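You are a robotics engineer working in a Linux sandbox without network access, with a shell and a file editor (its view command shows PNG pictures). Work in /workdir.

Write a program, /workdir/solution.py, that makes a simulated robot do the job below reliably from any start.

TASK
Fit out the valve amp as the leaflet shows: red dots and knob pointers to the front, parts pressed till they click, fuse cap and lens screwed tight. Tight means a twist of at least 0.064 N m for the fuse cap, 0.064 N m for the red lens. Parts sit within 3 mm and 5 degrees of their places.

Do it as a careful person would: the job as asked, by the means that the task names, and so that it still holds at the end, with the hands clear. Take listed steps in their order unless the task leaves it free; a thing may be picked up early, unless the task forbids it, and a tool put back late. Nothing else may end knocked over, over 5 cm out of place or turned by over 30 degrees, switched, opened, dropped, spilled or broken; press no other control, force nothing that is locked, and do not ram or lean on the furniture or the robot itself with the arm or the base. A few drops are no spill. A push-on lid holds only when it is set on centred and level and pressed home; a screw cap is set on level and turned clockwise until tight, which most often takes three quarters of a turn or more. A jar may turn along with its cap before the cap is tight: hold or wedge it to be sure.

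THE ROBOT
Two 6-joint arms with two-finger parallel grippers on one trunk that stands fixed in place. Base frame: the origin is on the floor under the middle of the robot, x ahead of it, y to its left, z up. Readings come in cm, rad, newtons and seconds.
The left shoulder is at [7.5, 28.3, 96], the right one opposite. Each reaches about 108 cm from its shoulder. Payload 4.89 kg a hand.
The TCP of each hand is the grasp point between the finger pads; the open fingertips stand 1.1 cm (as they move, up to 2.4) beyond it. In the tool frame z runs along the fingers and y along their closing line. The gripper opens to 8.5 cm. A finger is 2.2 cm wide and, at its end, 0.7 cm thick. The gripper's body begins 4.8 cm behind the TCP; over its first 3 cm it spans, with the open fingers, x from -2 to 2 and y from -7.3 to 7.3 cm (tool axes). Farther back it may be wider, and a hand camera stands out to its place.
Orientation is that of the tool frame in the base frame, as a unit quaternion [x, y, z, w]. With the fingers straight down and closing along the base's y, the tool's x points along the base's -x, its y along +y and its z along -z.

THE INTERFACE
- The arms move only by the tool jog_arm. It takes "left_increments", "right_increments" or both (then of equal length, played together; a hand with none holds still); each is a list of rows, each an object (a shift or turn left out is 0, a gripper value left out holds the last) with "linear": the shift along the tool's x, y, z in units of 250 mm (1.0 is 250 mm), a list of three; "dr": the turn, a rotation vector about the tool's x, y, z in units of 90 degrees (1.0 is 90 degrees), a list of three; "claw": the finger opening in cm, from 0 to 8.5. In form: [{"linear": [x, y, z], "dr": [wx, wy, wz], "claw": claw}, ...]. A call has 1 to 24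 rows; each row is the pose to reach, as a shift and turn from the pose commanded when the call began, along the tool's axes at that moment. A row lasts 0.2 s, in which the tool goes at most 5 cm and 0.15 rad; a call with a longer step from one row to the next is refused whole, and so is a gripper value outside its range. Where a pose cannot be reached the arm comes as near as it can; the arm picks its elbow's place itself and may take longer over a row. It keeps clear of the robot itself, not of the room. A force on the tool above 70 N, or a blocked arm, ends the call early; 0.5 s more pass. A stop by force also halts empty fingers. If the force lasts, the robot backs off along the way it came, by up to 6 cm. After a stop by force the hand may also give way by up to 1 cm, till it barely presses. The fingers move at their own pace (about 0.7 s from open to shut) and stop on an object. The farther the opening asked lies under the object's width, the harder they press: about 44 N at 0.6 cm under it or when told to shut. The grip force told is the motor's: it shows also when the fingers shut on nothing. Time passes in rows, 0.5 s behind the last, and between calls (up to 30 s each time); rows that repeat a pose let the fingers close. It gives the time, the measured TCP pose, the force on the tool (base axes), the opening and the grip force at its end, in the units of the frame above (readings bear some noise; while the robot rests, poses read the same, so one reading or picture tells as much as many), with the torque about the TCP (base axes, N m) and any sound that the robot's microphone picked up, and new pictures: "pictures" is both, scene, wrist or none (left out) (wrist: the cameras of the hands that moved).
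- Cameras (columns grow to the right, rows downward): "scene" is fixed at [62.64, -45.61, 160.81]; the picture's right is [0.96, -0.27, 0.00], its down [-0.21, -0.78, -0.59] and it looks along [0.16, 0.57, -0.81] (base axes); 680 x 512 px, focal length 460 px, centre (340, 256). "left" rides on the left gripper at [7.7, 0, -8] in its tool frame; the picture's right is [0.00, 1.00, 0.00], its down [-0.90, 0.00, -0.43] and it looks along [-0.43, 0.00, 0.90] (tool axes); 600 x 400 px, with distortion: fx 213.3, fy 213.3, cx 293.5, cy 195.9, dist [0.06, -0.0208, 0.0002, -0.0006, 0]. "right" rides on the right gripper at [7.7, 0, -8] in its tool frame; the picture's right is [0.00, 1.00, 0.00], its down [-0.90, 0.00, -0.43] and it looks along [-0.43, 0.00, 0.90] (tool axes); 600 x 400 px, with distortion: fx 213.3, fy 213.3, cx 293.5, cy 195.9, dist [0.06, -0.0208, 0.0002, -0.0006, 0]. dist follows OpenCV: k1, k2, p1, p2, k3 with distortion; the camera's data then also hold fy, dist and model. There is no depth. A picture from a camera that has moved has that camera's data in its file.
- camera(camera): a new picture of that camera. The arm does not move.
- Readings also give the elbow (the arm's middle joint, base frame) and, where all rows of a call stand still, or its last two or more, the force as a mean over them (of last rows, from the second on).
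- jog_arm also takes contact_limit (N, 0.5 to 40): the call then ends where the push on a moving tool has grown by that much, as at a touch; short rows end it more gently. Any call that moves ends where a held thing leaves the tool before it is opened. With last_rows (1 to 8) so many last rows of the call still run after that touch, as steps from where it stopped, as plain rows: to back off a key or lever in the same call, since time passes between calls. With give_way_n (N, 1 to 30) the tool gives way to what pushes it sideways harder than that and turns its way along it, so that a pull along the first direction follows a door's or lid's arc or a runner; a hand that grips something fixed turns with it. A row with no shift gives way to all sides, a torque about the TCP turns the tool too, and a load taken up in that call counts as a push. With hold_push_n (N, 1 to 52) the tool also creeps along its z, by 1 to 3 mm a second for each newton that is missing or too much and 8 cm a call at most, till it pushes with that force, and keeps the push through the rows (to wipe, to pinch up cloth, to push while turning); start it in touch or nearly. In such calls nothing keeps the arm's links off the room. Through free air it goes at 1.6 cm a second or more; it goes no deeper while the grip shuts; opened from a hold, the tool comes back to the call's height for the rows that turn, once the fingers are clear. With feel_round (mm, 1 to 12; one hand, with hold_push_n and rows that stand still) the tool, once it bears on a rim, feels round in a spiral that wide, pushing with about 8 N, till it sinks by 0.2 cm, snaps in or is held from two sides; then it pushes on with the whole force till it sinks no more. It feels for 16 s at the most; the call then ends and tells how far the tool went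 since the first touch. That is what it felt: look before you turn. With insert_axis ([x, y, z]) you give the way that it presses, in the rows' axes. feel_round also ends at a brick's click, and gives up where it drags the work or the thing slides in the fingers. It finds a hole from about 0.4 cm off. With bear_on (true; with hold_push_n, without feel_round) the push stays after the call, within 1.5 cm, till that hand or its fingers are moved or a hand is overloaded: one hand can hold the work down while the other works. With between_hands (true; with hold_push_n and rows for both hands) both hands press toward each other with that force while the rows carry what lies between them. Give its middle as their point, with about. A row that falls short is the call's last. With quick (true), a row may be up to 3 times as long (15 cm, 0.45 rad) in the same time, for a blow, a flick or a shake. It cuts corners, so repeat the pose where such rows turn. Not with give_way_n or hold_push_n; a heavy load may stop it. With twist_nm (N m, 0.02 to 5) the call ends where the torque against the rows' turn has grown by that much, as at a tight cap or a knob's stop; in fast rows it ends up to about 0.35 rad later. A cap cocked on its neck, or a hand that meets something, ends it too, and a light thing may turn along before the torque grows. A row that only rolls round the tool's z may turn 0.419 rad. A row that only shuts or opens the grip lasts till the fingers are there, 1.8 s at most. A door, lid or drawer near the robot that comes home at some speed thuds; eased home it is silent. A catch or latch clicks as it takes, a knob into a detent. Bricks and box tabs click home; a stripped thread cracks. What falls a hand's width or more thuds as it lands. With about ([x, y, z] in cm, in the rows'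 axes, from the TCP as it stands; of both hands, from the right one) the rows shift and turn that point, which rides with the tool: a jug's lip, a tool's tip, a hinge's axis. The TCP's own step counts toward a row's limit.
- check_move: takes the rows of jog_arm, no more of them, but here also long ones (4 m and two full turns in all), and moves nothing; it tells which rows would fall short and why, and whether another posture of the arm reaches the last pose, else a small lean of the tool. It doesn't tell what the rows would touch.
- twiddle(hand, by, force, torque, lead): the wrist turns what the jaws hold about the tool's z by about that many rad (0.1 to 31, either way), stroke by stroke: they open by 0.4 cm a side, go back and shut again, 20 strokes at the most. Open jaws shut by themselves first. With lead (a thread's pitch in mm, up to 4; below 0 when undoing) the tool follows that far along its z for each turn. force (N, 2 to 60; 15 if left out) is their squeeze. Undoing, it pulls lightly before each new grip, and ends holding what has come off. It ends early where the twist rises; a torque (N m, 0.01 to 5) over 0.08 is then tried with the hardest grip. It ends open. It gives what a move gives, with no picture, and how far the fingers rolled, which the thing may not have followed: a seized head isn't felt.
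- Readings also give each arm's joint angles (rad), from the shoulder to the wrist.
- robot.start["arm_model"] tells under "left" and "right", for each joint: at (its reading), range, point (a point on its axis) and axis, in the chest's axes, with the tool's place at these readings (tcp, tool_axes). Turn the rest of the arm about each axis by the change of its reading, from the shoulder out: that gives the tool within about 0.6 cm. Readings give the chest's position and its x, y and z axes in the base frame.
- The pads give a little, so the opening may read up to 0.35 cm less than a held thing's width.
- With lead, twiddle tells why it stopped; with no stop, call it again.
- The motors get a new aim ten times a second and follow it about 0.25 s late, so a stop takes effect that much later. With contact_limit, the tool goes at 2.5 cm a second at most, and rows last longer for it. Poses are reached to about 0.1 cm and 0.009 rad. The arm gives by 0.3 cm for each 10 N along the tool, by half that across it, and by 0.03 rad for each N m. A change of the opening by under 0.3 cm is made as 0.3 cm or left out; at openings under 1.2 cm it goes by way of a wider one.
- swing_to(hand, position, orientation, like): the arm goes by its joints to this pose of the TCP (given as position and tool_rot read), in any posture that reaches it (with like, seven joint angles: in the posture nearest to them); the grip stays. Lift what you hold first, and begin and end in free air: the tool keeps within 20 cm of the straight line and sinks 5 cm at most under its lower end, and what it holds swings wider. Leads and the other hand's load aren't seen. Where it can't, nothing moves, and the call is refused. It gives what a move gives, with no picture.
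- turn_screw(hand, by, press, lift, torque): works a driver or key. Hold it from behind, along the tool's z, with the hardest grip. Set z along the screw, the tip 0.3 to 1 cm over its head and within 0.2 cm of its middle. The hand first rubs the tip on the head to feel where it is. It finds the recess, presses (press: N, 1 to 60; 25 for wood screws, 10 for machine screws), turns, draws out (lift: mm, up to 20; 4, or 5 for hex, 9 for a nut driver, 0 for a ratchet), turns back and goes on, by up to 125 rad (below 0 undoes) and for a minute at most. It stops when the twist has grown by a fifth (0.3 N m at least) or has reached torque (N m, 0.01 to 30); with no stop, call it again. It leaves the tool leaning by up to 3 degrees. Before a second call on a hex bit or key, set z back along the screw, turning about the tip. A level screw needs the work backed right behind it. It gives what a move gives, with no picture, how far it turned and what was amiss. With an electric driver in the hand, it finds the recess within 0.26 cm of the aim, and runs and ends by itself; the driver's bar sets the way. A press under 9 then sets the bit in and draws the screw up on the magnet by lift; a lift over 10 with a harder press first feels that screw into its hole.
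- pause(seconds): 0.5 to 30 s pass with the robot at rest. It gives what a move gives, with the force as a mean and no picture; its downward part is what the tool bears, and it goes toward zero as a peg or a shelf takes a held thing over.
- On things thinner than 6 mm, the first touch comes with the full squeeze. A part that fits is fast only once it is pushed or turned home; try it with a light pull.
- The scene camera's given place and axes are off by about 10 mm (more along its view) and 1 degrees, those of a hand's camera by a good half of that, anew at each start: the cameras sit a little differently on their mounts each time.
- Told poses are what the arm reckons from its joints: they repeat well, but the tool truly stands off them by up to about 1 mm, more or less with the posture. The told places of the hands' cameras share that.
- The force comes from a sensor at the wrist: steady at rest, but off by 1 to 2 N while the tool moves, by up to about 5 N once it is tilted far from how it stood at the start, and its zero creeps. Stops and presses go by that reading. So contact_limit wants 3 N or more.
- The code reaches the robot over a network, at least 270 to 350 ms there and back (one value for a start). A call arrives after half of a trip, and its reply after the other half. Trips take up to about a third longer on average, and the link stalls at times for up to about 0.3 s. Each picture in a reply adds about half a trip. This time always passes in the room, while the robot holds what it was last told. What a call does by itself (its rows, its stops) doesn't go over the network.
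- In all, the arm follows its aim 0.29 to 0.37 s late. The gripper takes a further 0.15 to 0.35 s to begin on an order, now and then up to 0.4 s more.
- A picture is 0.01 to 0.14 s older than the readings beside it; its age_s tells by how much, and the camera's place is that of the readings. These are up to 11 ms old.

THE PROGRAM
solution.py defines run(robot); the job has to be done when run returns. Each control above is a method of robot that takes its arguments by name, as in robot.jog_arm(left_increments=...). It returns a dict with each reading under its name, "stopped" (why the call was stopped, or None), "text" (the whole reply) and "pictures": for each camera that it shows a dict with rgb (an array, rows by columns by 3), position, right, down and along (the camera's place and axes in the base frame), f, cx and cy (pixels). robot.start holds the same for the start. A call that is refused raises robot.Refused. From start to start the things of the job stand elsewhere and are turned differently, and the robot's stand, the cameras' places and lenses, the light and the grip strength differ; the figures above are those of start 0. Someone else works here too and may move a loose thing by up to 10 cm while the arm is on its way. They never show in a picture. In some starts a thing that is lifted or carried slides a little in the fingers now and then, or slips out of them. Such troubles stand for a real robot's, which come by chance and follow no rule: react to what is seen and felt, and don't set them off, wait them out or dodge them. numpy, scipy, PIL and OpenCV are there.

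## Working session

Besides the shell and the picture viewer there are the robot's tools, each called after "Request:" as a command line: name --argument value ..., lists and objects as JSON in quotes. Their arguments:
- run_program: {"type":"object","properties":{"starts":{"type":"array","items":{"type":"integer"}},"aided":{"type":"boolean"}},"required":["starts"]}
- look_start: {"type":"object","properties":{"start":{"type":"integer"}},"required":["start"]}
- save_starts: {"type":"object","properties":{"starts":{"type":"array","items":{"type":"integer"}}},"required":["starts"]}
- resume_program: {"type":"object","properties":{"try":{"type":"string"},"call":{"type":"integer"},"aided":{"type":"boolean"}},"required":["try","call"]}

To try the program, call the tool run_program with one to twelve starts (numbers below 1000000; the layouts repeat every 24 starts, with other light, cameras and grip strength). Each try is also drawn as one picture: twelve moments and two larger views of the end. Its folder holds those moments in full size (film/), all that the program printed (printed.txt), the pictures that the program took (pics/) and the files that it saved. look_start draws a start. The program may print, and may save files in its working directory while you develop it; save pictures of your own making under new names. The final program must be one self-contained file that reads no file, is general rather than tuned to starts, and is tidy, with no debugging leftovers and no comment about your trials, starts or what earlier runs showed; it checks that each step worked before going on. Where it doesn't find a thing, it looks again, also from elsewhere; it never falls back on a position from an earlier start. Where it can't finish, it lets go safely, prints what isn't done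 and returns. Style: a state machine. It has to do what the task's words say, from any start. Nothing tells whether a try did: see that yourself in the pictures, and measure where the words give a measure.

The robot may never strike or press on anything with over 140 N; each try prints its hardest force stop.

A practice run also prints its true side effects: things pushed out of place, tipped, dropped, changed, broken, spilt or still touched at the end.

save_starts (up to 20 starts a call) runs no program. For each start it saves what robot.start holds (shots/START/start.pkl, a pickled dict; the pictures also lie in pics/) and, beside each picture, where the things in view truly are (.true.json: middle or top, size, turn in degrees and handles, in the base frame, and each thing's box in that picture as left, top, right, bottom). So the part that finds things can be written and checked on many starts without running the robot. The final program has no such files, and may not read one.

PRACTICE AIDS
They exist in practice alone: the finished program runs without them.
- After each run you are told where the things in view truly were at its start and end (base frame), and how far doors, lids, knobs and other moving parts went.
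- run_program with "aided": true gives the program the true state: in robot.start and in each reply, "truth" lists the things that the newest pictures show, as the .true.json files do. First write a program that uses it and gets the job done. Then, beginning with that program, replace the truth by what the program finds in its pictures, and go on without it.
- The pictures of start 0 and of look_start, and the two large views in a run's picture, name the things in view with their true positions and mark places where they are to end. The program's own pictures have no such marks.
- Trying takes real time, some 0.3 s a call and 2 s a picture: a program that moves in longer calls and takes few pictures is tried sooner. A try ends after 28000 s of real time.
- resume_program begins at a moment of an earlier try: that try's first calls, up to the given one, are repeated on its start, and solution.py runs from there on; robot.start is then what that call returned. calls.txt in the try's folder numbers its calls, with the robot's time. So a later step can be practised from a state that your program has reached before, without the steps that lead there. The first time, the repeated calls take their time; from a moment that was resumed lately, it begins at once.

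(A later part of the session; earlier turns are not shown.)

```bash
cd /workdir && cat src/d_bench.py
```

```text
# ---------------------------------------------------------------- what is known of the bench

UPRIGHT, LYING, INVERTED, IN_HOLE = range(4)
CELL, CORNER, CELLS = 0.25, np.array([-26.0, -56.0]), (232, 464)
FAINT, PLAIN = 0.17, 0.34


@dataclass(eq=False)
class Part:
    """A part with its pose. `spot` tells how it rests (see `resting`), `merit` how well it was seen
    there, `lead` how much better than with its ends swapped, `marked` whether the pose's x axis is known
    to point at its dot or pointer, and `misses` how often a hand has failed to take it from there."""
    kind: Kind
    pose: np.ndarray
    spot: np.ndarray = None
    merit: float = 0.0
    lead: float = 1.0
    marked: bool = False
    misses: int = 0

    @property
    def stance(self):
        return self.spot[3]

    @property
    def middle(self):
        return place(self.pose, [self.kind.height / 2 * UP])[0]

    @property
    def solid(self):
        return self.kind.solid.moved(self.pose)

    @property
    def balls(self):
        return place_balls(self.pose, self.kind.balls)

    def overlaps(self, other):
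        depth = -min(clearance(self.balls, [other.solid]), clearance(other.balls, [self.solid]))
        return depth > min(0.5, self.kind.radius)


@lru_cache(None)
def rest_map(radius, rolling):
    """How high a disc (or, if `rolling`, the lowest point of a ball) rests at each cell of the amp's frame."""
    if radius:
        cells = int(radius / CELL)
        away = CELL * np.hypot(*np.ogrid[-cells:cells + 1, -cells:cells + 1])
        bulge = (np.sqrt(np.maximum(radius ** 2 - away ** 2, 0)) - radius) * rolling
        return grey_dilation(rest_map(0, False), footprint=away <= radius, structure=bulge)
    points = vectors(*(CORNER[:, None, None] + CELL * np.indices(CELLS)), 0)
    heights = np.full(CELLS, TABLE, np.float32)
    for solid in AMP_SOLIDS + TRAY_SOLIDS:
        under = solid.distance(points + origin(solid.pose) * UP) <= 0
        heights[under] = np.maximum(heights[under], origin(solid.pose)[2] + solid.half[2])
    return heights


def level_at(points, radius=0, rolling=False):
    cells = np.clip((points[..., :2] - CORNER) / CELL, 0, np.array(CELLS) - 1)
    return sample(rest_map(radius, rolling), cells[..., ::-1])


def resting(kind, spots):
    """Poses, in the amp's frame, for spots: rows of x, y, heading, stance, extra height and extra pitch."""
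    x, y, yaw, stance, rise, pitch = np.asarray(spots, float).T
    centre, arm = vectors(x, y, 0), 0.3 * kind.height
    points = np.array([centre + offset * outward(yaw) for offset in (-arm, 0, arm)])
    rolled, below = level_at(points, kind.radius, True), level_at(centre)
    tail, middle, head = np.where(rolled > below + 2.5, below, rolled)
    slope = np.clip(np.degrees(np.arctan2(head - tail, 2 * arm)), -15, 15) * (middle < (head + tail) / 2 + 0.3)
    foot = level_at(centre + kind.radius * outward(yaw + 90)) if kind is CAGE else level_at(centre, 0.4)
    if kind.holes:
        foot[stance == IN_HOLE] = kind.holes[0][2]
    z = np.where(stance == LYING, np.maximum(middle, (head + tail) / 2) + kind.radius, foot + kind.height / 2)
    tip = np.select([stance == LYING, stance == INVERTED], [90 - slope, 180]) + pitch
    return shift(x, y, z + rise) @ turn("z", yaw) @ turn("y", tip) @ shift(z=-kind.height / 2)


def flipped(spot):
    """The same spot with the part's ends swapped."""
    x, y, yaw, stance, rise, pitch = spot
    if stance == LYING:
        return np.array([x, y, yaw + 180, stance, rise, -pitch])
    return np.array([x, y, yaw, {UPRIGHT: INVERTED, INVERTED: UPRIGHT, IN_HOLE: IN_HOLE}[stance], rise, pitch])


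def oddness(kind, spots):
    """Loose parts are seldom on the amp or close behind it, or far from the holes that they come in."""
    astray = np.min([length(spots[..., :2] - hole[:2]) for hole in kind.holes] or [0], 0)
    return 0.1 * ((np.abs(spots[..., 0] - 0.7) < 11.7) & (np.abs(spots[..., 1]) < 16.5)) + 0.004 * astray


def hole_spots(kind):
    return np.reshape([(x, y, 180, IN_HOLE, 0, 0) for x, y, _ in kind.holes], (-1, 6))


class Bench:
    """The amp, the leaflet and the parts, as far as they are known. Fitted parts are in the amp's frame.

    `unseen` is the room in which there may be parts that have not been found yet."""

    def __init__(self):
        self.amp, self.leaflet, self.unseen = None, None, CLUTTER_ZONE
        self.loose, self.fitted = [], []

    def solids(self, but=None):
        solids = [solid.moved(self.amp) for solid in AMP_SOLIDS + TRAY_SOLIDS + [part.solid for part in self.fitted]]
        return solids + [part.solid for part in self.loose if part is not but] + [self.leaflet] * bool(self.leaflet)

    def obstacles(self, but=None):
        guards = [WALL] + [LEAFLET_ZONE] * (not self.leaflet) + [self.unseen] * bool(self.unseen)
        return self.solids(but) + [solid.moved(self.amp) for solid in guards]

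    def evidence(self, views, but=None):
        solids = self.solids(but)
        return [Evidence(view, solids) for view in views]

    def missing(self, kind):
        return len(kind.seats) - sum(part.kind is kind for part in self.loose + self.fitted)

    def parts_at(self, kind, spots, merits=None):
        merits = np.zeros(len(spots)) if merits is None else merits
        return [Part(kind, *values) for values in zip(self.amp @ resting(kind, spots), spots, merits)]

    def seat(self, kind, place_on_amp):
        """The part as it is to sit, with its mark to the front."""
        return Part(kind, self.amp @ shift(*place_on_amp) @ turn("z", 90 if kind is CAGE else 180))

    def rise(self, part, but=None):
        """How far the part has to go straight up to be clear of what is around it."""
        rises = np.arange(12, 1.9, -0.25)
        room = clearance(place_balls(shift(z=rises) @ part.pose, part.kind.balls), self.solids(but))
        return rises[np.minimum.accumulate(room) > 0.9].min(initial=rises[0])

    def stands(self, kind, stance, but=None):
        """Free places where a part can be set down, the roomiest first. It is never laid where it could roll off."""
        others = [part.solid for part in self.loose if part is not but]
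        if stance == UPRIGHT and kind.holes:
            holes = self.parts_at(kind, hole_spots(kind))
            return [part for part in holes if clearance(part.balls, others) > 0.4]
        headings = (0, 90) if stance == LYING or kind is CAGE else (180,)
        spots = vectors(*grid(np.arange(-11, 11.1, 0.5), np.arange(-38, 39), headings), stance, 0, 0)
        balls = place_balls(resting(kind, spots), kind.balls)
        highest = FOAM if stance == LYING else 0
        flat = level_at(balls, 0.5 if kind is CAGE else 0.9).max(1) < np.minimum(level_at(balls).min(1), highest) + 0.05
        spots, balls = spots[flat], balls[flat]
        balls[..., :3] = place(self.amp, balls[..., :3])
        room = np.minimum(clearance(balls, others, 4), clearance(balls + [0, 0, 4, 0], self.solids(but), 4))
        chosen = []
        for i in np.argsort(0.02 * spots[:, 0] - room):
            alike = spots[chosen][spots[chosen, 2] == spots[i, 2]]
            if room[i] > 1.2 and not (length(alike[:, :2] - spots[i, :2]) < 7).any():
                chosen.append(i)
        spots = spots[chosen[:12]]
        return self.parts_at(kind, np.r_[spots, spots + [0, 0, 180, 0, 0, 0]] if stance == LYING else spots)

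    def find_leaflet(self, views):
        def poses(rows):
            return self.amp @ shift(rows[:, 0], rows[:, 1], TABLE) @ turn("z", 90 + rows[:, 2]) @ turn("x", rows[:, 3])

        evidence = self.evidence(views)
        rows = vectors(*grid(np.arange(13, 32), np.arange(-12, 16), np.arange(-24, 25, 3)), 30)
        rows = rows[np.argsort(-judge(LEAFLET, poses(rows), evidence, 4))[:10]]
        rows, merits = climb(lambda rows: judge(LEAFLET, poses(rows), evidence, 2), rows, [0.5, 0.5, 1.5, 2])
        if merits.max() > PLAIN:
            self.leaflet = box((-21.3, 21.3), (-2, 0.3), (0, 30)).moved(poses(rows)[merits.argmax()])

    def likely_spots(self, kind, evidence, near, reach):
        """A grid of ways that the part may stand or lie, where the pictures show its colour and some edge."""
        step = float(np.clip(0.45 * kind.radius, 0.25, 1))
        x, y = grid(np.arange(-22, 27, step), np.arange(-52, 59, step))
        floor = place(self.amp, vectors(x, y, TABLE + 3))
        wanted = np.ones(len(x), bool)
        if self.leaflet:
            along, ahead, _ = place(inverse(self.leaflet.pose), floor).T
            wanted = (ahead > 2) | (np.abs(along) > 22)
        if near is not None:
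            wanted &= length((floor - near)[:, :2]) < reach
        x, y = x[wanted], y[wanted]
        paints = set(kind.look.table[1]) - set(EDGES)
        ways = [(UPRIGHT, range(0, 180, 10))] if kind is CAGE else [
            (UPRIGHT, [0]), (INVERTED, [0]), (LYING, range(0, 360, 15 if kind.height > 3 else 30))]
        spots = []
        for stance, headings in ways:
            middles = place(self.amp @ resting(kind, vectors(x, y, 0, stance, 0, 0)), [kind.height / 2 * UP])[:, 0]
            votes = np.zeros((3, len(x)))
            for one in evidence:
                pixels = one.view.project(middles)
                colour = np.max([one.view.read(paint, 1.5, pixels) for paint in paints], 0)
                votes += np.array([np.ones(len(x)), colour, sample(one.view.busy, pixels / 2)]) * (
                    one.shows(middles, pixels) / length(middles - one.view.eye) ** 2)
            likely = np.flatnonzero((votes[1] > -0.25 * votes[0]) & (votes[2] > 0.3 * votes[0]))
            index, yaw = grid(likely, headings)
            spots.append(vectors(x[index.astype(int)], y[index.astype(int)], yaw, stance, 0, 0))
        return np.concatenate(spots)

    def refine(self, kind, spots, evidence):
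        """Let the spots move to where the pictures fit best; gives parts, best first."""
        loose = (spots[:, 3] == LYING) | (spots[:, 5] != 0)
        swings = (loose | (kind is CAGE)) * 18 / max(kind.height, 2)
        free = vectors(0.25, 0.25, swings * np.where(spots[:, 3] == LYING, 1, 1 + 6 * loose), 0,
                       0.08 * loose + 0.03, 0.7 * swings * loose)[:, None]
        free *= np.clip(kind.radius, 0.6, 1.3) * np.where(spots[:, 3] == IN_HOLE, 0.4, 1)[:, None, None]

        def merit(rows, blur):
            doubt = 0.03 * (rows[:, 4] / 0.3) ** 2 + 0.02 * (rows[:, 5] / 8) ** 2
            return judge(kind, self.amp @ resting(kind, rows), evidence, blur) - np.minimum(doubt, 0.03 + 0.15 * doubt)

        spots = climb(lambda rows: merit(rows, 1.5), spots, 1.2 * free, 3, 24)[0]
        spots, merits = climb(lambda rows: merit(rows, 0), spots, 0.4 * free, 4, 32)
        return sorted(self.parts_at(kind, spots, merits), key=lambda part: -part.merit)

    def in_holes(self, kind, views):
        """The parts of this kind that stand in their holes."""
        parts = self.refine(kind, hole_spots(kind), self.evidence(views)) if kind.holes else []
        return [part for part in parts if part.merit > 0.8 * FAINT]

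    def search(self, kind, views, near=None, reach=14, but=None):
        """Places where a part of this kind may be, the likeliest first: anywhere, or near a point."""
        evidence = self.evidence(views, but)
        spots = self.likely_spots(kind, evidence, near, reach)
        if not len(spots):
            return []
        for stride, keep in ((5, 3000), (1, 600)):
            merits = in_batches(lambda rows: judge(kind, self.amp @ resting(kind, rows), evidence, 2.5, stride), spots, 20000)
            spots = spots[np.argsort(oddness(kind, spots) - merits)[:keep]]
        chosen = spots[:1]
        for spot in spots:
            alike = chosen[(chosen[:, 3] == spot[3]) & (np.abs(wrap(chosen[:, 2] - spot[2])) < 50)]
            if len(chosen) < min(3 * reach, 36) and not (length(alike[:, :2] - spot[:2]) < kind.radius).any():
                chosen = np.r_[chosen, [spot]]
        parts = [self.doubted(part, evidence) for part in self.refine(kind, chosen, evidence) if part.merit > FAINT]
        parts = [part for part in parts if part.merit > (1.75 if kind is CAGE else 1) * FAINT]
        return sorted(parts, key=lambda part: oddness(kind, part.spot) - part.merit)

    def polish(self, part, views, but=None):
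        """The part as these views show it at about its spot, whichever way round that is."""
        kind, evidence = part.kind, self.evidence(views, but or part)
        along = np.r_[outward(part.spot[2])[:2], 0, 0, 0, 0] * (part.stance == LYING) * min(0.1 * kind.height, 0.7)
        spots = np.array([part.spot + step * along for step in (-2, -1, 0, 0, 1, 2)])
        uneven = np.ptp(level_at(part.spot[:3] + kind.radius * outward(np.arange(0, 360, 30)))) > 0.3
        if part.stance in (UPRIGHT, INVERTED) and uneven and kind is not CAGE:
            spots = np.r_[spots, vectors(*part.spot[:2], np.arange(0, 360, 45), part.stance, 0, 8)]
        ways = [self.refine(kind, spots, evidence)[0]]
        if part.stance == IN_HOLE or kind in (CAGE, FUSE):
            return ways[0]
        ways += self.refine(kind, np.array([flipped(spot) for spot in spots]), evidence)[:1]
        merits = [way.merit + (0.3 * bore_shows(kind, way.pose, evidence) if kind.bore else 0) for way in ways]
        return replace(self.doubted(ways[np.argmax(merits)], evidence), lead=np.ptp(merits))

    def best_fit(self, part, views):
        """The part as these close views show it, even if it rests otherwise than was thought, or a little aside."""
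        fits = [self.polish(part, views)]
        centred = part.stance == IN_HOLE and length((hole_spots(part.kind) - fits[0].spot)[:, :2]).min() < 0.35
        if fits[0].merit < (1.4 * FAINT if centred else PLAIN):
            others = self.search(part.kind, views, part.middle, 5, part)
            others = [other for other in others if not any(other.overlaps(p) for p in self.loose if p is not part)]
            fits += [self.polish(other, views, part) for other in others[:1] if other.merit > fits[0].merit + 0.03]
        return max(fits, key=lambda fit: fit.merit)

    def doubted(self, part, evidence):
        """A shield gets less merit if the views agree on a flat pattern where it should hide the ground."""
        if part.kind is not SHIELD:
            return part
        steps = np.arange(-1, 1, 1 / 40) * (part.kind.height / 2 + 3)
        ground = vectors(*np.meshgrid(part.spot[0] + steps, part.spot[1] + steps), 0)
        ground = place(self.amp, ground + level_at(ground)[..., None] * UP)
        patterns = []
        for one in sorted(evidence, key=lambda one: length(one.view.eye - part.middle))[:5]:
            tones = sample(one.view.tones, one.view.project(ground))
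            rays = unit(ground - one.view.eye).reshape(-1, 3).astype(np.float32)
            hidden = np.isfinite(part.solid.depth(one.view.eye, rays)).reshape(ground.shape[:2])
            patterns.append((cv2.GaussianBlur(tones, (0, 0), 1) - cv2.GaussianBlur(tones, (0, 0), 4),
                             cv2.dilate(hidden.astype(np.uint8), np.ones((5, 5))) > 0,
                             cv2.erode(one.shows(ground).astype(np.uint8), np.ones((7, 7))) > 0))
        alike = total = 1e-6
        for (first, hidden, seen), (second, also_hidden, also_seen) in combinations(patterns, 2):
            these = (hidden | also_hidden) & seen & also_seen
            alike += (first[these] * second[these]).sum()
            total += np.sqrt((first[these] ** 2).sum() * (second[these] ** 2).sum()) + 0.3
        return replace(part, merit=part.merit - 0.5 * max(alike / (total + 1) - 0.55, 0))

    def vanished(self, views):
        """The loose parts that these views should show well, but don't."""
        gone = []
        for part in self.loose:
            close = [view for view in views if length(view.eye - part.middle) < 30]
            balls = part.balls[:, :3]
            evidence = [one for one in self.evidence(close, part) if one.shows(balls + 0.3 * UP).mean() > 0.6]
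            if len(evidence) > 1 and part.kind is not FUSE and judge(part.kind, part.pose[None], evidence, 1.5)[0] < 0.08:
                gone.append(part)
        return gone
```

```bash
cd /workdir && cat src/b_models.py
```

```text
# ---------------------------------------------------------------- the amp and its tray

PLATE_HEIGHT = 79.7
TABLE, TRAY, FOAM = -5.7, -5.2, -4.0
RED_DOTS = np.array([(-4.18, y, 0.03) for y in (12.2, 6.6, 1.0, -5.8, -12.2)] + [(3.62, y, 0.03) for y in (11.6, 5.8, 0)])
PLATE, FRONT_STRIP = box((-10, 10), (-16, 16), (TRAY, 0)), box((-10, -4.8), (-16, 16), (TRAY, 0))
TRANSFORMER = box((2.9, 9.5), (-14.6, -6.9), (0, 6.4))
BIG_FOAM, SMALL_FOAM = box((-2.7, 9.5), (19.5, 37.5), (TRAY, FOAM)), box((-10.3, -5.7), (20.5, 36.5), (TRAY, -4.3))
FUSE_BLOCK = box((-9.75, -7.25), (-22.25, -19.75), (TRAY, -3.9))
AMP_SOLIDS = [
    PLATE, TRANSFORMER, BIG_FOAM, SMALL_FOAM, FUSE_BLOCK,
    *[cylinder(5.8, y, 1.5, (0, 1.0)) for y in (11.6, 5.8, 0)],
    *[cylinder(-2, y, 1.5, (0, 1.0)) for y in (-5.8, -12.2)],
    *[cylinder(-2, y, 1.25, (0, 1.55)) for y in (12.2, 6.6, 1.0)],
    *[cylinder(-7.6, y, 0.3, (0, 1.4)) for y in (12.5, 7.5, 2.5, -2.5)],
    cylinder(-7.6, -7.6, 0.5, (0, 0.9)), cylinder(-7.6, -13, 0.95, (0, 1.2)), cylinder(-7.6, -13, 0.58, (0, 1.85)),
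]
TRAY_SOLIDS = [
    box((-30, 60), (-80, 80), (TABLE - 6, TABLE)), box((-12.6, 12.6), (-39.5, 39.5), (TABLE, TRAY)),
    *[box((12.2 * s, 12.7 * s), (-39.5, 39.5), (TABLE, -4.4)) for s in (-1, 1)],
    *[box((-12.6, 12.6), (39.1 * s, 39.6 * s), (TABLE, -4.4)) for s in (-1, 1)],
    *[box((8.4 * s, 10.8 * s), (14.4 * t, 16.8 * t), (TRAY, -4.0)) for s in (-1, 1) for t in (-1, 1)],
]
WALL = box((-200, 200), (59, 99), (-100, 100))
CLUTTER_ZONE = box((-25, 25), (-50, 56), (TABLE, 5.5))
FALLEN_CAGE_ZONE = box((-25, 25), (-50, 56), (TABLE, 12))
LEAFLET_ZONE = box((0, 10), (-26, 28), (0, 31)).moved(shift(13, 0, TABLE) @ turn("y", 30))


# ---------------------------------------------------------------- the parts

class Look:
    """Samples of how a round part looks, in a frame on its axis whose x points at the camera.

    A sample is a point, a vector and two normals; it shows if either normal faces the camera. For
    an edge the vector is its stretch of that edge, for a patch of colour its normal times its area.
    A dome's samples are offsets from its middle, in a frame that is tipped up towards the camera."""

    def __init__(self):
        self.rows, self.glossy = [], False

    def add(self, points, vector, normal, other, paint, dome=np.nan):
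        for row in zip(*np.broadcast_arrays(points, vector, normal, other)):
            self.rows.append((np.array(row), paint, dome, self.glossy))
        return self

    def wall(self, z, radius, paint=None, weight=1):
        """A cylinder's or cone's wall from z[0] to z[1]; `weight` is that of its two edges."""
        count = int(np.clip(round((z[1] - z[0]) / 0.7), 1, 6))
        share = (np.arange(count) + 0.5) / count
        low, high = np.broadcast_to(radius, 2)
        heights, radii, step = z[0] + share * (z[1] - z[0]), low + share * (high - low), (z[1] - z[0]) / count
        for side in (-1, 1) if weight else ():
            stretch = weight * np.array([0, side * (high - low) / count, step])
            self.add(vectors(0, side * radii, heights), stretch, UP, -UP, "edge")
        for out in outward([-42, 0, 42]) if paint else ():
            self.add(radii[:, None] * out + heights[:, None] * UP, 0.8 * out * step * low, out, out, paint)
        return self

    def stops(self, z, radius):
        """Where the wall's edges would run on past its ends, if they belonged to something longer."""
        step = min(0.25 * (z[1] - z[0]), 1.0)
        beyond = step * np.array([0.9, 1.9])
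        heights, across = grid(np.r_[z[0] - beyond, z[1] + beyond], (-radius, radius))
        return self.add(vectors(0, across, heights), step * UP, UP, -UP, "no edge")

    def ring(self, z, radius, face=0, front=True, weight=1):
        """A circular edge; its far half shows only across an end face, whose normal is `face` along z."""
        count = 12 if radius > 1 else 8
        out = outward((np.arange(count) + 0.5) * 360 / count)
        out = out if face else out[out[:, 0] > 0]
        return self.add(radius * out + z * UP, np.cross(UP, out) * weight * radius * 6.28 / count,
                        out if front else face * UP, face * UP if face else out, "edge")

    def end(self, z, radius, face, paint, area=None):
        """A patch of colour on an end face, sampled at this radius."""
        return self.add(radius * outward([45, 135, 225, 315]) + z * UP, face * UP * (area or 2 * radius ** 2),
                        face * UP, face * UP, paint)

    def dome(self, z, radius, paint):
        x, y, _ = outward(np.arange(-75, 76, 30)).T
        self.add(radius * vectors(0, y, x), 0.52 * radius * vectors(0, x, -y), [1, 0, 0], [1, 0, 0], "edge", z)
        inside = 0.45 * radius * vectors(0, [-1, 0, 1], [0.3, 1, 0.3])
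        return self.add(inside, [0.5 * radius ** 2, 0, 0], [1, 0, 0], [1, 0, 0], paint, z)

    def block(self, half, middle):
        """The twelve edges of a box."""
        axes = np.eye(3)
        for i, first, second in product(range(3), (-1, 1), (-1, 1)):
            one, two = first * axes[(i + 1) % 3], second * axes[(i + 2) % 3]
            count = int(np.clip(half[i], 0, 6))
            for share in (np.arange(count) + 0.5) / max(count, 1) * 2 - 1:
                self.add([middle + half * (one + two + share * axes[i])], 2 * half * axes[i] / count, one, two, "edge")
        return self

    def patch(self, points, normal, area, paint):
        return self.add(points, area * np.asarray(normal), normal, normal, paint)

    def gloss(self, z, radius):
        """The streak of light along a lying part's bare metal wall, midway between the camera and the zenith."""
        self.glossy = True
        return self.patch(vectors(radius, 0, np.linspace(*z, 5)), [1, 0, 0], 3, "shine")

    def smooth(self, z, radius):
        """A wall that has no edges across it."""
        degrees, heights = grid((-35, 0, 35), np.linspace(*z, 7))
        out = outward(degrees)
        return self.add(radius * out + heights[:, None] * UP, 0.6 * np.cross(UP, out), out, out, "no edge")

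    @cached_property
    def table(self):
        samples, paints, domes, glossy = zip(*self.rows)
        return np.array(samples, np.float32), np.array(paints), np.array(domes, np.float32), np.array(glossy)


def outward(degrees):
    return vectors(np.cos(np.radians(degrees)), np.sin(np.radians(degrees)), 0)


@dataclass(eq=False)
class Kind:
    """A kind of part. It may be gripped between the heights in `body`. `mark` holds radii and heights
    on its dot or pointer, `bore` the height and radius of a dark hole that tells its ends apart. It has
    found the way into its seat once it is less than `lead_in` over it. `gain` makes up for faint glass.
    In the fingers, its mark's direction may be misjudged by up to `haze` degrees."""
    name: str
    height: float
    radius: float
    body: tuple
    look: Look
    seats: list
    mark: list = None
    holes: list = ()
    bore: tuple = None
    half_length: float = None
    lead_in: float = 0.55
    gain: float = 1.0
    haze: float = 0.0

    @property
    def width(self):
        return 2 * self.radius

    @cached_property
    def solid(self):
        if self.half_length:
            return box((-self.half_length, self.half_length), (-self.radius, self.radius), (0, self.height))
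        return cylinder(0, 0, self.radius, (0, self.height))

    @cached_property
    def balls(self):
        if self.half_length:
            x, y, z = grid(np.linspace(-8.3, 8.3, 9), (-2.4, 2.4), np.linspace(0.2, 9.8, 4))
            return np.r_[vectors(x, y, z, 0.2), vectors([-9.1, 9.1], 0, 0.55, 0.55)]
        small = min(0.45, self.radius)
        rims = [(*(self.radius - small) * out[:2], z, small) for out in outward(np.arange(0, 360, 60))
                for z in (self.body[0] + small, self.height - small)]
        core = min(self.radius, self.height / 2)
        return np.array(rims + [(0, 0, small, small)]
                        + [(0, 0, z, core) for z in np.linspace(core, self.height - core, int(self.height / 1.5) + 1)])

    def samples(self, poses, eye, stride=1):
        """Points, vectors, visibility and paints of its look at these poses, seen from `eye`."""
        table, paints, domes, glossy = (column[::stride] for column in self.look.table)
        frames = poses if self.half_length else aimed(origin(poses), axis_of(poses, "z"), eye - origin(poses))
        frames = frames.astype(np.float32)
        seen_from = place(inverse(frames), eye[None]).astype(np.float32)
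        local = np.repeat(table[None], len(poses), 0)
        round_ = ~np.isnan(domes)
        if round_.any():
            middle = np.float32(domes[round_][0] * UP)
            tip = turn("y", angle(seen_from[:, 0] - middle, UP) - 90)[:, None, :3, :3]
            local[:, round_] = local[:, round_] @ np.swapaxes(tip, -1, -2)
            local[:, round_, 0] += middle
        if glossy.any():
            to_lamp = turn("z", heading(frames[:, 2, :2]) / 2)[:, None, :3, :3]
            local[:, glossy] = local[:, glossy] @ np.swapaxes(to_lamp, -1, -2)
        way = seen_from - local[:, :, 0]
        facing = (dot(way, local[:, :, 2]) > 0) | (dot(way, local[:, :, 3]) > 0)
        facing &= ~glossy | (np.abs(frames[:, 2, 2:3]) < 0.7)
        axes = np.swapaxes(frames[:, :3, :3], -1, -2)
        return local[:, :, 0] @ axes + origin(frames)[:, None], local[:, :, 1] @ axes, facing, paints


def dot_at(radius, height):
    return [(radius, height + off) for off in (-0.12, 0, 0.12)]


def octal_valve(base, glass):
    look = Look().wall((1.05, 2.8), 1.58, base).ring(1.05, 1.58, -1).ring(2.8, 1.58)
    look.wall((3.9, 6.9), 0.9, "glass").ring(7.1, 1.0, 1)
    for (z0, r0), (z1, r1) in zip(glass, glass[1:]):
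        look.wall((z0, z1), (r0, r1))
    return look.dome(*glass[-1], "glass")


def cage_look():
    look = Look().block(np.array([8.45, 2.55, 5]), 5 * UP)
    for s in (-1, 1):
        for normal in ([1, 0, 0], [-1, 0, 0]):
            look.patch(vectors(8.4 * s, *grid((-2.1, 2.1), (0.5, 3.5, 6.5, 9.5))), normal, 2, "black")
        look.patch(vectors(np.linspace(-8, 8, 6), 2.55 * s, [[0.35], [9.65]]).reshape(-1, 3), [0, s, 0], 2, "black")
    return look


def leaflet_look():
    x, z = grid(np.linspace(-20.4, 20.4, 7), np.linspace(0.5, 29, 5))
    margin = (np.abs(x) > 20) | (z < 1)
    look = Look().block(np.array([21, 0.05, 14.85]), 14.85 * UP)
    return look.patch(vectors(x, 0, z)[margin], [0, 1, 0], 5, "paper")


LEAFLET = Kind("leaflet", 29.7, 0.3, None, leaflet_look(), [], half_length=21)
CAGE = Kind("cage", 10.0, 2.6, (7.2, 10), cage_look(), [(5.8, 5.8, 0)], half_length=8.5)
POWER_VALVE = Kind("power valve", 9.0, 1.45, (1.05, 7.9), octal_valve("base", [(2.9, 1.45), (7.55, 1.45)]),
                   [(5.8, 11.6, 0.1), (5.8, 5.8, 0.1)], dot_at(1.58, 1.85), [(7, 35, -5.0), (7, 28.5, -5.0)])
RECTIFIER = Kind("rectifier", 9.0, 1.78, (1.05, 7.9),
                 octal_valve("brown", [(2.9, 1.4), (5.2, 1.8), (7.0, 1.3), (7.75, 1.25)]),
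                 [(5.8, 0, 0.1)], dot_at(1.58, 1.85), [(7, 22, -5.0)], haze=2.2)
CAPACITOR = Kind("capacitor", 7.0, 1.6, (1.05, 7.0),
                 Look().wall((1.05, 2.8), 1.55, "black").wall((2.8, 7.0), 1.55, "can").ring(1.08, 1.55, -1)
                 .ring(2.8, 1.55).ring(6.97, 1.51, 1).end(7.0, 0.9, 1, "metal").end(1.05, 1.25, -1, "black", 1)
                 .stops((1.05, 7.0), 1.55),
                 [(-2, -5.8, 0.1), (-2, -12.2, 0.1)], dot_at(1.56, 1.85), [(0, 25, -5.0), (0, 31.8, -5.0)],
                 lead_in=0.74)
SMALL_VALVE = Kind("small valve", 5.5, 1.05, (0.75, 4.3),
                   Look().wall((0, 0.5), 0.55, weight=3).wall((0, 0.5), 0.2)
                   .patch(vectors(0.3, [-0.4, 0, 0.4], 0.3), [1, 0, 0], 0.7, "metal")
                   .wall((0.8, 4.4), 1.03).wall((4.4, 5.05), (1.03, 0.72)).wall((5.05, 5.5), (0.22, 0.05), weight=2)
                   .wall((0.9, 4.8), 0.8, "glass", weight=0).ring(0.72, 1.0, -1)
                   .ring(1.7, 0.85).ring(3.7, 0.85).ring(4.25, 0.95).ring(5.05, 0.7, 1)
                   .end(5.0, 0.4, 1, "glass").stops((0.5, 4.5), 1.05),
                   [(-2, y, 0.15) for y in (12.2, 6.6, 1.0)], dot_at(1.05, 2.85),
                   [(-8, y, -4.9) for y in (22.5, 28.5, 34.5)], gain=1.4)
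SHIELD = Kind("shield", 5.8, 1.45, (0, 5.8),
              Look().wall((0, 5.8), 1.39, "metal").ring(0, 1.39, -1).ring(5.77, 1.36, 1)
              .ring(5.77, 0.56, 1, front=False, weight=4).ring(0, 1.28, -1, front=False, weight=2.5)
              .end(5.8, 1.0, 1, "metal", 1.2).end(5.8, 0.25, 1, "dark", 5).end(0, 0.8, -1, "dark", 5)
              .stops((0, 5.8), 1.39).smooth((0.7, 5.1), 1.39).gloss((1.3, 4.5), 1.39),
              [(-2, y, 0.2) for y in (12.2, 6.6, 1.0)], bore=(5.8, 0.58), lead_in=0.95)
KNOB = Kind("knob", 1.7, 1.0, (0.3, 1.7),
            Look().wall((0.25, 1.7), (0.98, 0.9), "cream").ring(0.1, 1.18, -1).ring(1.7, 0.9, 1)
            .end(1.7, 0.55, 1, "cream").end(0, 0.8, -1, "cream", 0.8),
            [(-7.6, y, 0.25) for y in (12.5, 7.5, 2.5, -2.5)],
            [(0.45, 1.7), (0.7, 1.7), (0.94, 1.35), (0.96, 1.0), (0.98, 0.65)], haze=2.5)
FUSE = Kind("fuse", 3.2, 0.3, (0, 3.2),
            Look().wall((0, 0.65), 0.3, "metal").wall((0.65, 2.55), 0.3).wall((2.55, 3.2), 0.3, "metal")
            .ring(0, 0.3, -1).ring(0.65, 0.3).ring(2.55, 0.3).ring(3.2, 0.3, 1).end(3.2, 0.1, 1, "metal", 0.07)
            .stops((0, 3.2), 0.3),
            [(-7.6, -13, 0)], holes=[(-8.5, -21, TRAY)], gain=1.2)
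FUSE_CAP = Kind("fuse cap", 2.3, 0.94, (0, 2.3),
                Look().wall((0, 2.3), 0.93, "black").ring(0, 0.93, -1).ring(2.3, 0.93, 1)
                .ring(0, 0.6, -1, front=False).end(2.3, 0.55, 1, "black").end(0, 0.55, -1, "black")
                .stops((0, 2.3), 0.93),
                [(-7.6, -13, 1.35)], bore=(0, 0.6), lead_in=0.4)
LENS = Kind("lens", 1.55, 0.9, (0, 1.0),
            Look().wall((0, 0.9), 0.88, "metal").ring(0, 0.88, -1).ring(0.9, 0.88, 1).ring(0.95, 0.7)
            .dome(0.87, 0.68, "red").end(1.3, 0.25, 1, "red", 0.4),
            [(-7.6, -7.6, 0.3)], lead_in=0.47)

ORDER = (POWER_VALVE, RECTIFIER, CAGE, CAPACITOR, SMALL_VALVE, SHIELD, KNOB, FUSE, FUSE_CAP, LENS)
PLAINEST_FIRST = (CAGE, RECTIFIER, POWER_VALVE, CAPACITOR, KNOB, FUSE_CAP, LENS, SHIELD, SMALL_VALVE, FUSE)
SCREWED, FEATURELESS = (FUSE_CAP, LENS), (SHIELD, FUSE, FUSE_CAP)

EDGES = ("edge", "no edge")

# The means and spreads of each paint's lightness, redness and yellowness (see View.tones).
METAL = ((0.0, 0.02, 0.04), (0.4, 0.045, 0.055))
BLUE = ((-0.55, -0.47, -0.54), (0.35, 0.2, 0.13))
PAINTS = {
    "metal": [METAL], "can": [METAL, BLUE, ((-0.4, 0.15, 0.2), (0.35, 0.1, 0.14))],
    "shine": [((0.45, 0.01, 0.02), (0.22, 0.04, 0.045))],
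    "dark": [((-0.95, 0.02, 0.05), (0.4, 0.08, 0.09))],
    "black": [((-1.3, 0.02, 0.01), (0.45, 0.06, 0.06))],
    "base": [((-1.35, 0.5, -0.08), (0.3, 0.18, 0.06))],
    "brown": [((-1.1, 0.72, 0.12), (0.3, 0.1, 0.07))],
    "glass": [((-0.45, 0.08, 0.06), (0.35, 0.09, 0.06))],
    "cream": [((0.05, 0.05, 0.16), (0.45, 0.025, 0.035)), ((0.55, 0.02, 0.07), (0.15, 0.03, 0.05))],
    "red": [((-0.6, 1.05, 0.07), (0.35, 0.3, 0.09))],
    "paper": [((0.35, 0.04, 0.06), (0.35, 0.05, 0.06))],
}
```

```bash
cd /workdir && cat src/f_planning.py; cat dev/sub.py; cat dev/stock.py
```

```text
# ---------------------------------------------------------------- planning grasps

BACK_OFF, SET_DOWN_COST = 5.0, 3.0


@dataclass
class Plan:
    """One move of a part: `grasp` is the tool's pose in the part's frame, `target` where the part goes,
    and `width` what the fingers are to close on."""
    cost: float
    hand: str = None
    grasp: np.ndarray = None
    target: Part = None
    width: float = None


@lru_cache(None)
def turns_of(kind):
    """The angles about its axis at which a part can be gripped: the cage and a knob only by their flats."""
    return np.arange(0, 360, 180) if kind is CAGE else np.arange(15, 360, 30) if kind is KNOB else np.arange(0, 360, 15)


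@lru_cache(None)
def grips_of(kind):
    """The ways to pinch a part across its axis: tool poses by grip and turn, and each grip's tilt and cost."""
    tilts = [0, 180] + [sign * tilt for sign in (-1, 1) for tilt in (15, 30, 38, 45, 53, 60, 75, 90, 105, 120, 135)]
    heights = np.linspace(kind.body[0] + 0.25, kind.body[1] - 0.25, int(np.clip(np.ptp(kind.body) / 0.6, 3, 7)))
    offsets = np.linspace(-6, 6, 7) if kind is CAGE else [0]
    tilt, height, bite, offset = grid(tilts, heights, (0.25, 0.6, 1.0, 1.4), offsets)
    tip = fingertip(kind.width)
    grips = shift(offset, 0, height) @ turn("y", tilt) @ POINTING_DOWN @ shift(z=bite - tip)
    axis = vectors(offset[:, None], 0, np.linspace(*kind.body, 60))
    x, _, z = np.moveaxis((axis - origin(grips)[:, None]) @ grips[:, :3, :3], -1, 0)
    touching = (np.abs(x) < 1.05) & (z < tip - 0.1) & (z > tip - 3.6)
    contact = touching.mean(1) * np.ptp(kind.body)
    room = clearance(place_balls(grips, gripper_balls(kind.width + 0.8)), [kind.solid])
    good = (contact > min(1.0, 0.5 * np.ptp(kind.body))) & (room > 0.3)
    cost = np.maximum(2.4 - contact, 0) + 0.12 * np.abs(offset) + 0.15 / bite
    return turn("z", turns_of(kind)) @ grips[good, None], tilt[good], cost[good]


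class Planner:
    """Chooses hands, grasps and, where a part can't go to its seat in one move, places to set it down."""

    def __init__(self, bench):
        self.bench, self.hands, self.boldness = bench, list(SIDE), 0.0

    def strain(self, hand, gap, tools, rise, solids, least=0.08):
        """How awkward it is to come to, and go from, each of these tool poses; infinite where it can't be done."""
        if len(tools) > 1 and tools.size > 16 * 1500:
            size = max(len(tools) * 16 * 1200 // tools.size, 1)
            return in_batches(lambda some: self.strain(hand, gap, some, rise, solids, least), tools, size)
        cost = np.full(tools.shape[:-2], np.inf)
        lean = angle(axis_of(tools, "z"), -UP)
        these = np.flatnonzero(lean < 63)
        tools = tools.reshape(-1, 4, 4)[these]
        postures, slack = posture_for(hand, np.array([tools, tools @ shift(z=-BACK_OFF), shift(z=rise) @ tools]))
        slack, balls = slack.min(0), gripper_balls(gap)
        good = np.flatnonzero(slack > 0.7)
        close = clearance(place_balls(tools[good], balls), solids, 1) - least
        good, close = good[close > 0], close[close > 0]
        ways = [shift(z=up) @ tools[good] for up in np.arange(0.8, rise, 1.6)]
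        ways += [tools[good] @ shift(z=-back) for back in (1.5, 3.2, BACK_OFF)]
        room = clearance(place_balls(np.array(ways), balls), solids, 1).min(0)
        room = np.minimum(room, clearance(arm_at(hand, postures[0, good])[1], solids, 2) - 1) - least
        cost.flat[these[good]] = np.where(room > 0, (lean.flat[these[good]] / 30) ** 2 + 1.5 / slack[good]
                                          + 0.15 / (close + 0.08) + 0.3 / (np.abs(room) + 0.08), np.inf)
        return cost

    def strains(self, part, but, wanted=None):
        """The strain by hand, grip and turn for a part that rests, or is to rest, like this."""
        grasps, _, base = grips_of(part.kind)
        solids, rise = self.bench.obstacles(but), self.bench.rise(part, but)
        costs = np.full((len(self.hands),) + grasps.shape[:2], np.inf)
        for i, hand in enumerate(self.hands):
            these = np.s_[:] if wanted is None else wanted[i]
            costs[i, these] = self.strain(hand, part.kind.width + 0.6, part.pose @ grasps[these], rise, solids)
        return costs + base[:, None] / 2 + self.boldness * RANDOM.uniform(size=costs.shape)

    def at_seat(self, seat, but):
        """Strains at the seat, for grips that can press or screw and that show the hand's camera the mark."""
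        kind, tilt = seat.kind, grips_of(seat.kind)[1]
        steep = np.abs(tilt) <= (0 if kind in SCREWED else 45)
        costs = self.strains(seat, but, [steep] * len(self.hands)) + (tilt[:, None] / 30) ** 2
        if kind.mark:
            away = np.abs(wrap(turns_of(kind)))
            costs += np.where(away <= (15 if kind is KNOB else 30), (away / 20) ** 2, np.inf) + 1.0 * (tilt[:, None] < 0)
        return costs

    def move(self, part, source, target, there, same_turn=False):
        """The cheapest move to the target; the part is turned about its axis as suits the arm, unless `same_turn`."""
        kind = part.kind
        costs = source + (there if same_turn else there.min(2, keepdims=True))
        hand, grip, start = np.unravel_index(costs.argmin(), costs.shape)
        turned = turns_of(kind)[start if same_turn else there[hand, grip].argmin()] - turns_of(kind)[start]
        target = replace(target, pose=target.pose @ turn("z", turned))
        return Plan(costs.min(), self.hands[hand], grips_of(kind)[0][grip, start], target, kind.width)

    def plan(self, part, seat):
        """The first move of the cheapest way to bring the part to its seat."""
        kind = part.kind
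        source, onward = self.strains(part, part), self.at_seat(seat, part)
        best = self.move(part, source, seat, onward, True) if part.marked else (
            Plan(np.inf) if kind.mark else self.move(part, source, seat, onward))
        onward, facing = onward.min(2), kind.mark and part.stance in (UPRIGHT, IN_HOLE)
        for moves, stance in enumerate((UPRIGHT,) if kind is CAGE else (UPRIGHT, LYING, LYING), 1):
            if best.cost < (moves + 1) * SET_DOWN_COST or np.isinf(source.min()):
                break
            wanted = np.isfinite(source.min(2)) | np.isfinite(onward) | (stance == UPRIGHT)
            nearer = onward
            for stand in self.bench.stands(kind, stance, part):
                there = self.strains(stand, part, wanted)
                there += (there.min(2) + onward).min() + SET_DOWN_COST + stand_cost(stand)
                nearer = np.minimum(nearer, there.min(2))
                option = self.move(part, source, stand, there, facing and stance == UPRIGHT)
                turned = facing and angle(axis_of(stand.pose, "x"), axis_of(part.pose, "x")) > 40
                if option.cost < best.cost and (turned or stand.stance != part.stance or length(stand.middle - part.middle) > 1):
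                    best = option
            onward = nearer
        return best

    def rescue(self, part):
        """A move that frees a part from a tight place, by a grip with little room or from end to end."""
        kind, solids, rise = part.kind, self.bench.obstacles(part), self.bench.rise(part, part)

        def across(rows):
            return (turn("z", 180 * rows[:, 0]) @ shift(z=np.mean(kind.body) + rows[:, 1] * np.ptp(kind.body) / 2)
                    @ turn("y", 150 * rows[:, 2]) @ POINTING_DOWN @ shift(z=0.65 + 0.35 * rows[:, 3] - fingertip(kind.width)))

        def endwise(rows):
            return (shift(z=kind.height / 2) @ turn("z", 180 * rows[:, 0]) @ turn("x", 90)
                    @ turn("z", 180 * (rows[:, 2] > 0)) @ turn("y", 90)
                    @ shift(0.25 * kind.radius * rows[:, 1], 0, 0.5 + 0.4 * rows[:, 3] - fingertip(kind.height)))

        best, flat_ended = Plan(np.inf), kind.body == (0, kind.height)
        for hand, (grasps, width) in product(self.hands, [(across, kind.width)] + [(endwise, kind.height)] * flat_ended):
            def merit(rows):
                rows = np.clip(rows, -1, 1)
                return 0.5 * rows[:, 3] - self.strain(hand, width + 0.5, part.pose @ grasps(rows), rise, solids, -0.15)

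            rows = RANDOM.uniform(-1, 1, (60000, 4))
            rows, merits = climb(merit, rows[np.argsort(-merit(rows))[:6]], 0.05)
            if -merits.max() < best.cost:
                grasp = grasps(np.clip(rows, -1, 1))[merits.argmax()]
                plan = self.put_aside(hand, Part(kind, inverse(grasp)), width, part)
                best = min(best, replace(plan, cost=plan.cost / 2 - merits.max()), key=lambda plan: plan.cost)
        return best

    def put_aside(self, hand, held, width, but=None, rather=UPRIGHT):
        """The easiest place to set down a part as the hand holds it, if possible in the stance `rather`."""
        kind, grasp, best = held.kind, inverse(held.pose), Plan(np.inf)
        for stance in (UPRIGHT,) if kind is CAGE else (UPRIGHT, LYING):
            for stand in self.bench.stands(kind, stance, but):
                if but and length(stand.middle - but.middle) < 2:
                    continue
                poses = stand.pose @ turn("z", np.arange(0, 360, 180 if kind is CAGE else 10))
                costs = self.strain(hand, width + 0.6, poses @ grasp, self.bench.rise(stand, but), self.bench.obstacles(but))
                costs += (stance != rather) * 2 * SET_DOWN_COST + stand_cost(stand) + self.boldness * RANDOM.uniform()
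                if costs.min() < best.cost:
                    best = Plan(costs.min(), hand, grasp, replace(stand, pose=poses[costs.argmin()]), width)
        return best

    def free_rolls(self, hand, tool, gap):
        """How far, back and forth, the tool can roll where it is."""
        rolls = np.arange(-102, 103, 3)
        tools = tool @ turn("z", rolls)
        room = clearance(place_balls(shift(z=0.2) @ tools, gripper_balls(gap)), self.bench.obstacles())
        blocked = rolls[(posture_for(hand, tools)[1] < 0.7) | (room < 0.35)]
        first, last = blocked[blocked < 0].max(initial=-99) + 3, blocked[blocked > 0].min(initial=99) - 3
        spare = max(last - first - 100, 0) / (last - first + 1e-9)
        return first * (1 - spare), last * (1 - spare)

    def opening(self, width, tool, but=None):
        """How far to open the fingers around a part: they stay as far from other things as from it."""
        solids, way_in = self.bench.obstacles(but), tool @ shift(z=-np.array([0, 0.7, 1.5, 3]))
        tightest = np.minimum(clearance(place_balls(way_in, gripper_balls(width + 0.55)), solids) - 0.03, 0.3)
        for margin in (0.9, 0.7, 0.55, 0.42):
            balls = gripper_balls(width + 2 * margin)
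            if (clearance(place_balls(shift(z=margin) @ tool, balls), solids) > 0.7 * margin
                    and (clearance(place_balls(way_in, balls), solids) > tightest).all()):
                return width + 2 * margin
        return width + 0.55


def stand_cost(stand):
    """A part that is set down up on the amp could fall off it."""
    return 0.3 * max(stand.pose[2, 3] - PLATE_HEIGHT + 3, 0) * (stand.kind is not CAGE)
def sub(f,a,b,n=1):
    s=open(f).read(); assert s.count(a)>=1,(f,a); assert n==0 or s.count(a)==n,(f,a,s.count(a)); open(f,'w').write(s.replace(a,b))
A,B,C,D,E,F,G=['/workdir/src/'+x+'.py' for x in('a_geometry','b_models','c_vision','d_bench','e_motion','f_planning','g_fitter')]
H='/workdir/dev/hooks.py'
exec(open('dev/ds.py').read())
import resource
def fitter(d):
    D,V=loadrun(d); f=Fitter.__new__(Fitter); b=f.bench=Bench(); b.amp=[v for v in V if v.d['state']!='survey' and v.d['state']!='find_amp'][0].d['amp']; b.leaflet=D['leaflet'] and Solid(*D['leaflet'])
    t=[v for v in V if v.d['state'] not in('survey','find_amp')][0].d['time']
    f.views=[w for w in V if w.d['time']<t and w.d['name']!='scene']; f.mistaken=[]; f.last_seen=None
    return f,V
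if __name__=='__main__':
  for d in sys.argv[1:]:
    f,V=fitter(d); T=truths(f.views); t0=time.time(); print(d,len(f.views))
    for kind in PLAINEST_FIRST:
        dbt=f.gather(kind)
        print('  ',kind.name,'MISSING'*f.bench.missing(kind),*['%.2f%s[%.1f %.1f %d]e%.1f'%(p.merit,'?'*(p in dbt),*p.spot[:2],p.stance,min([length(p.middle-t['centre']) for t in T if KINDS.get(t['name']) is kind],default=-1)) for p in f.bench.loose if p.kind is kind and (p.stance!=IN_HOLE or p.merit<.25)])
    print(time.time()-t0,resource.getrusage(0).ru_maxrss//1024,'MB')
```

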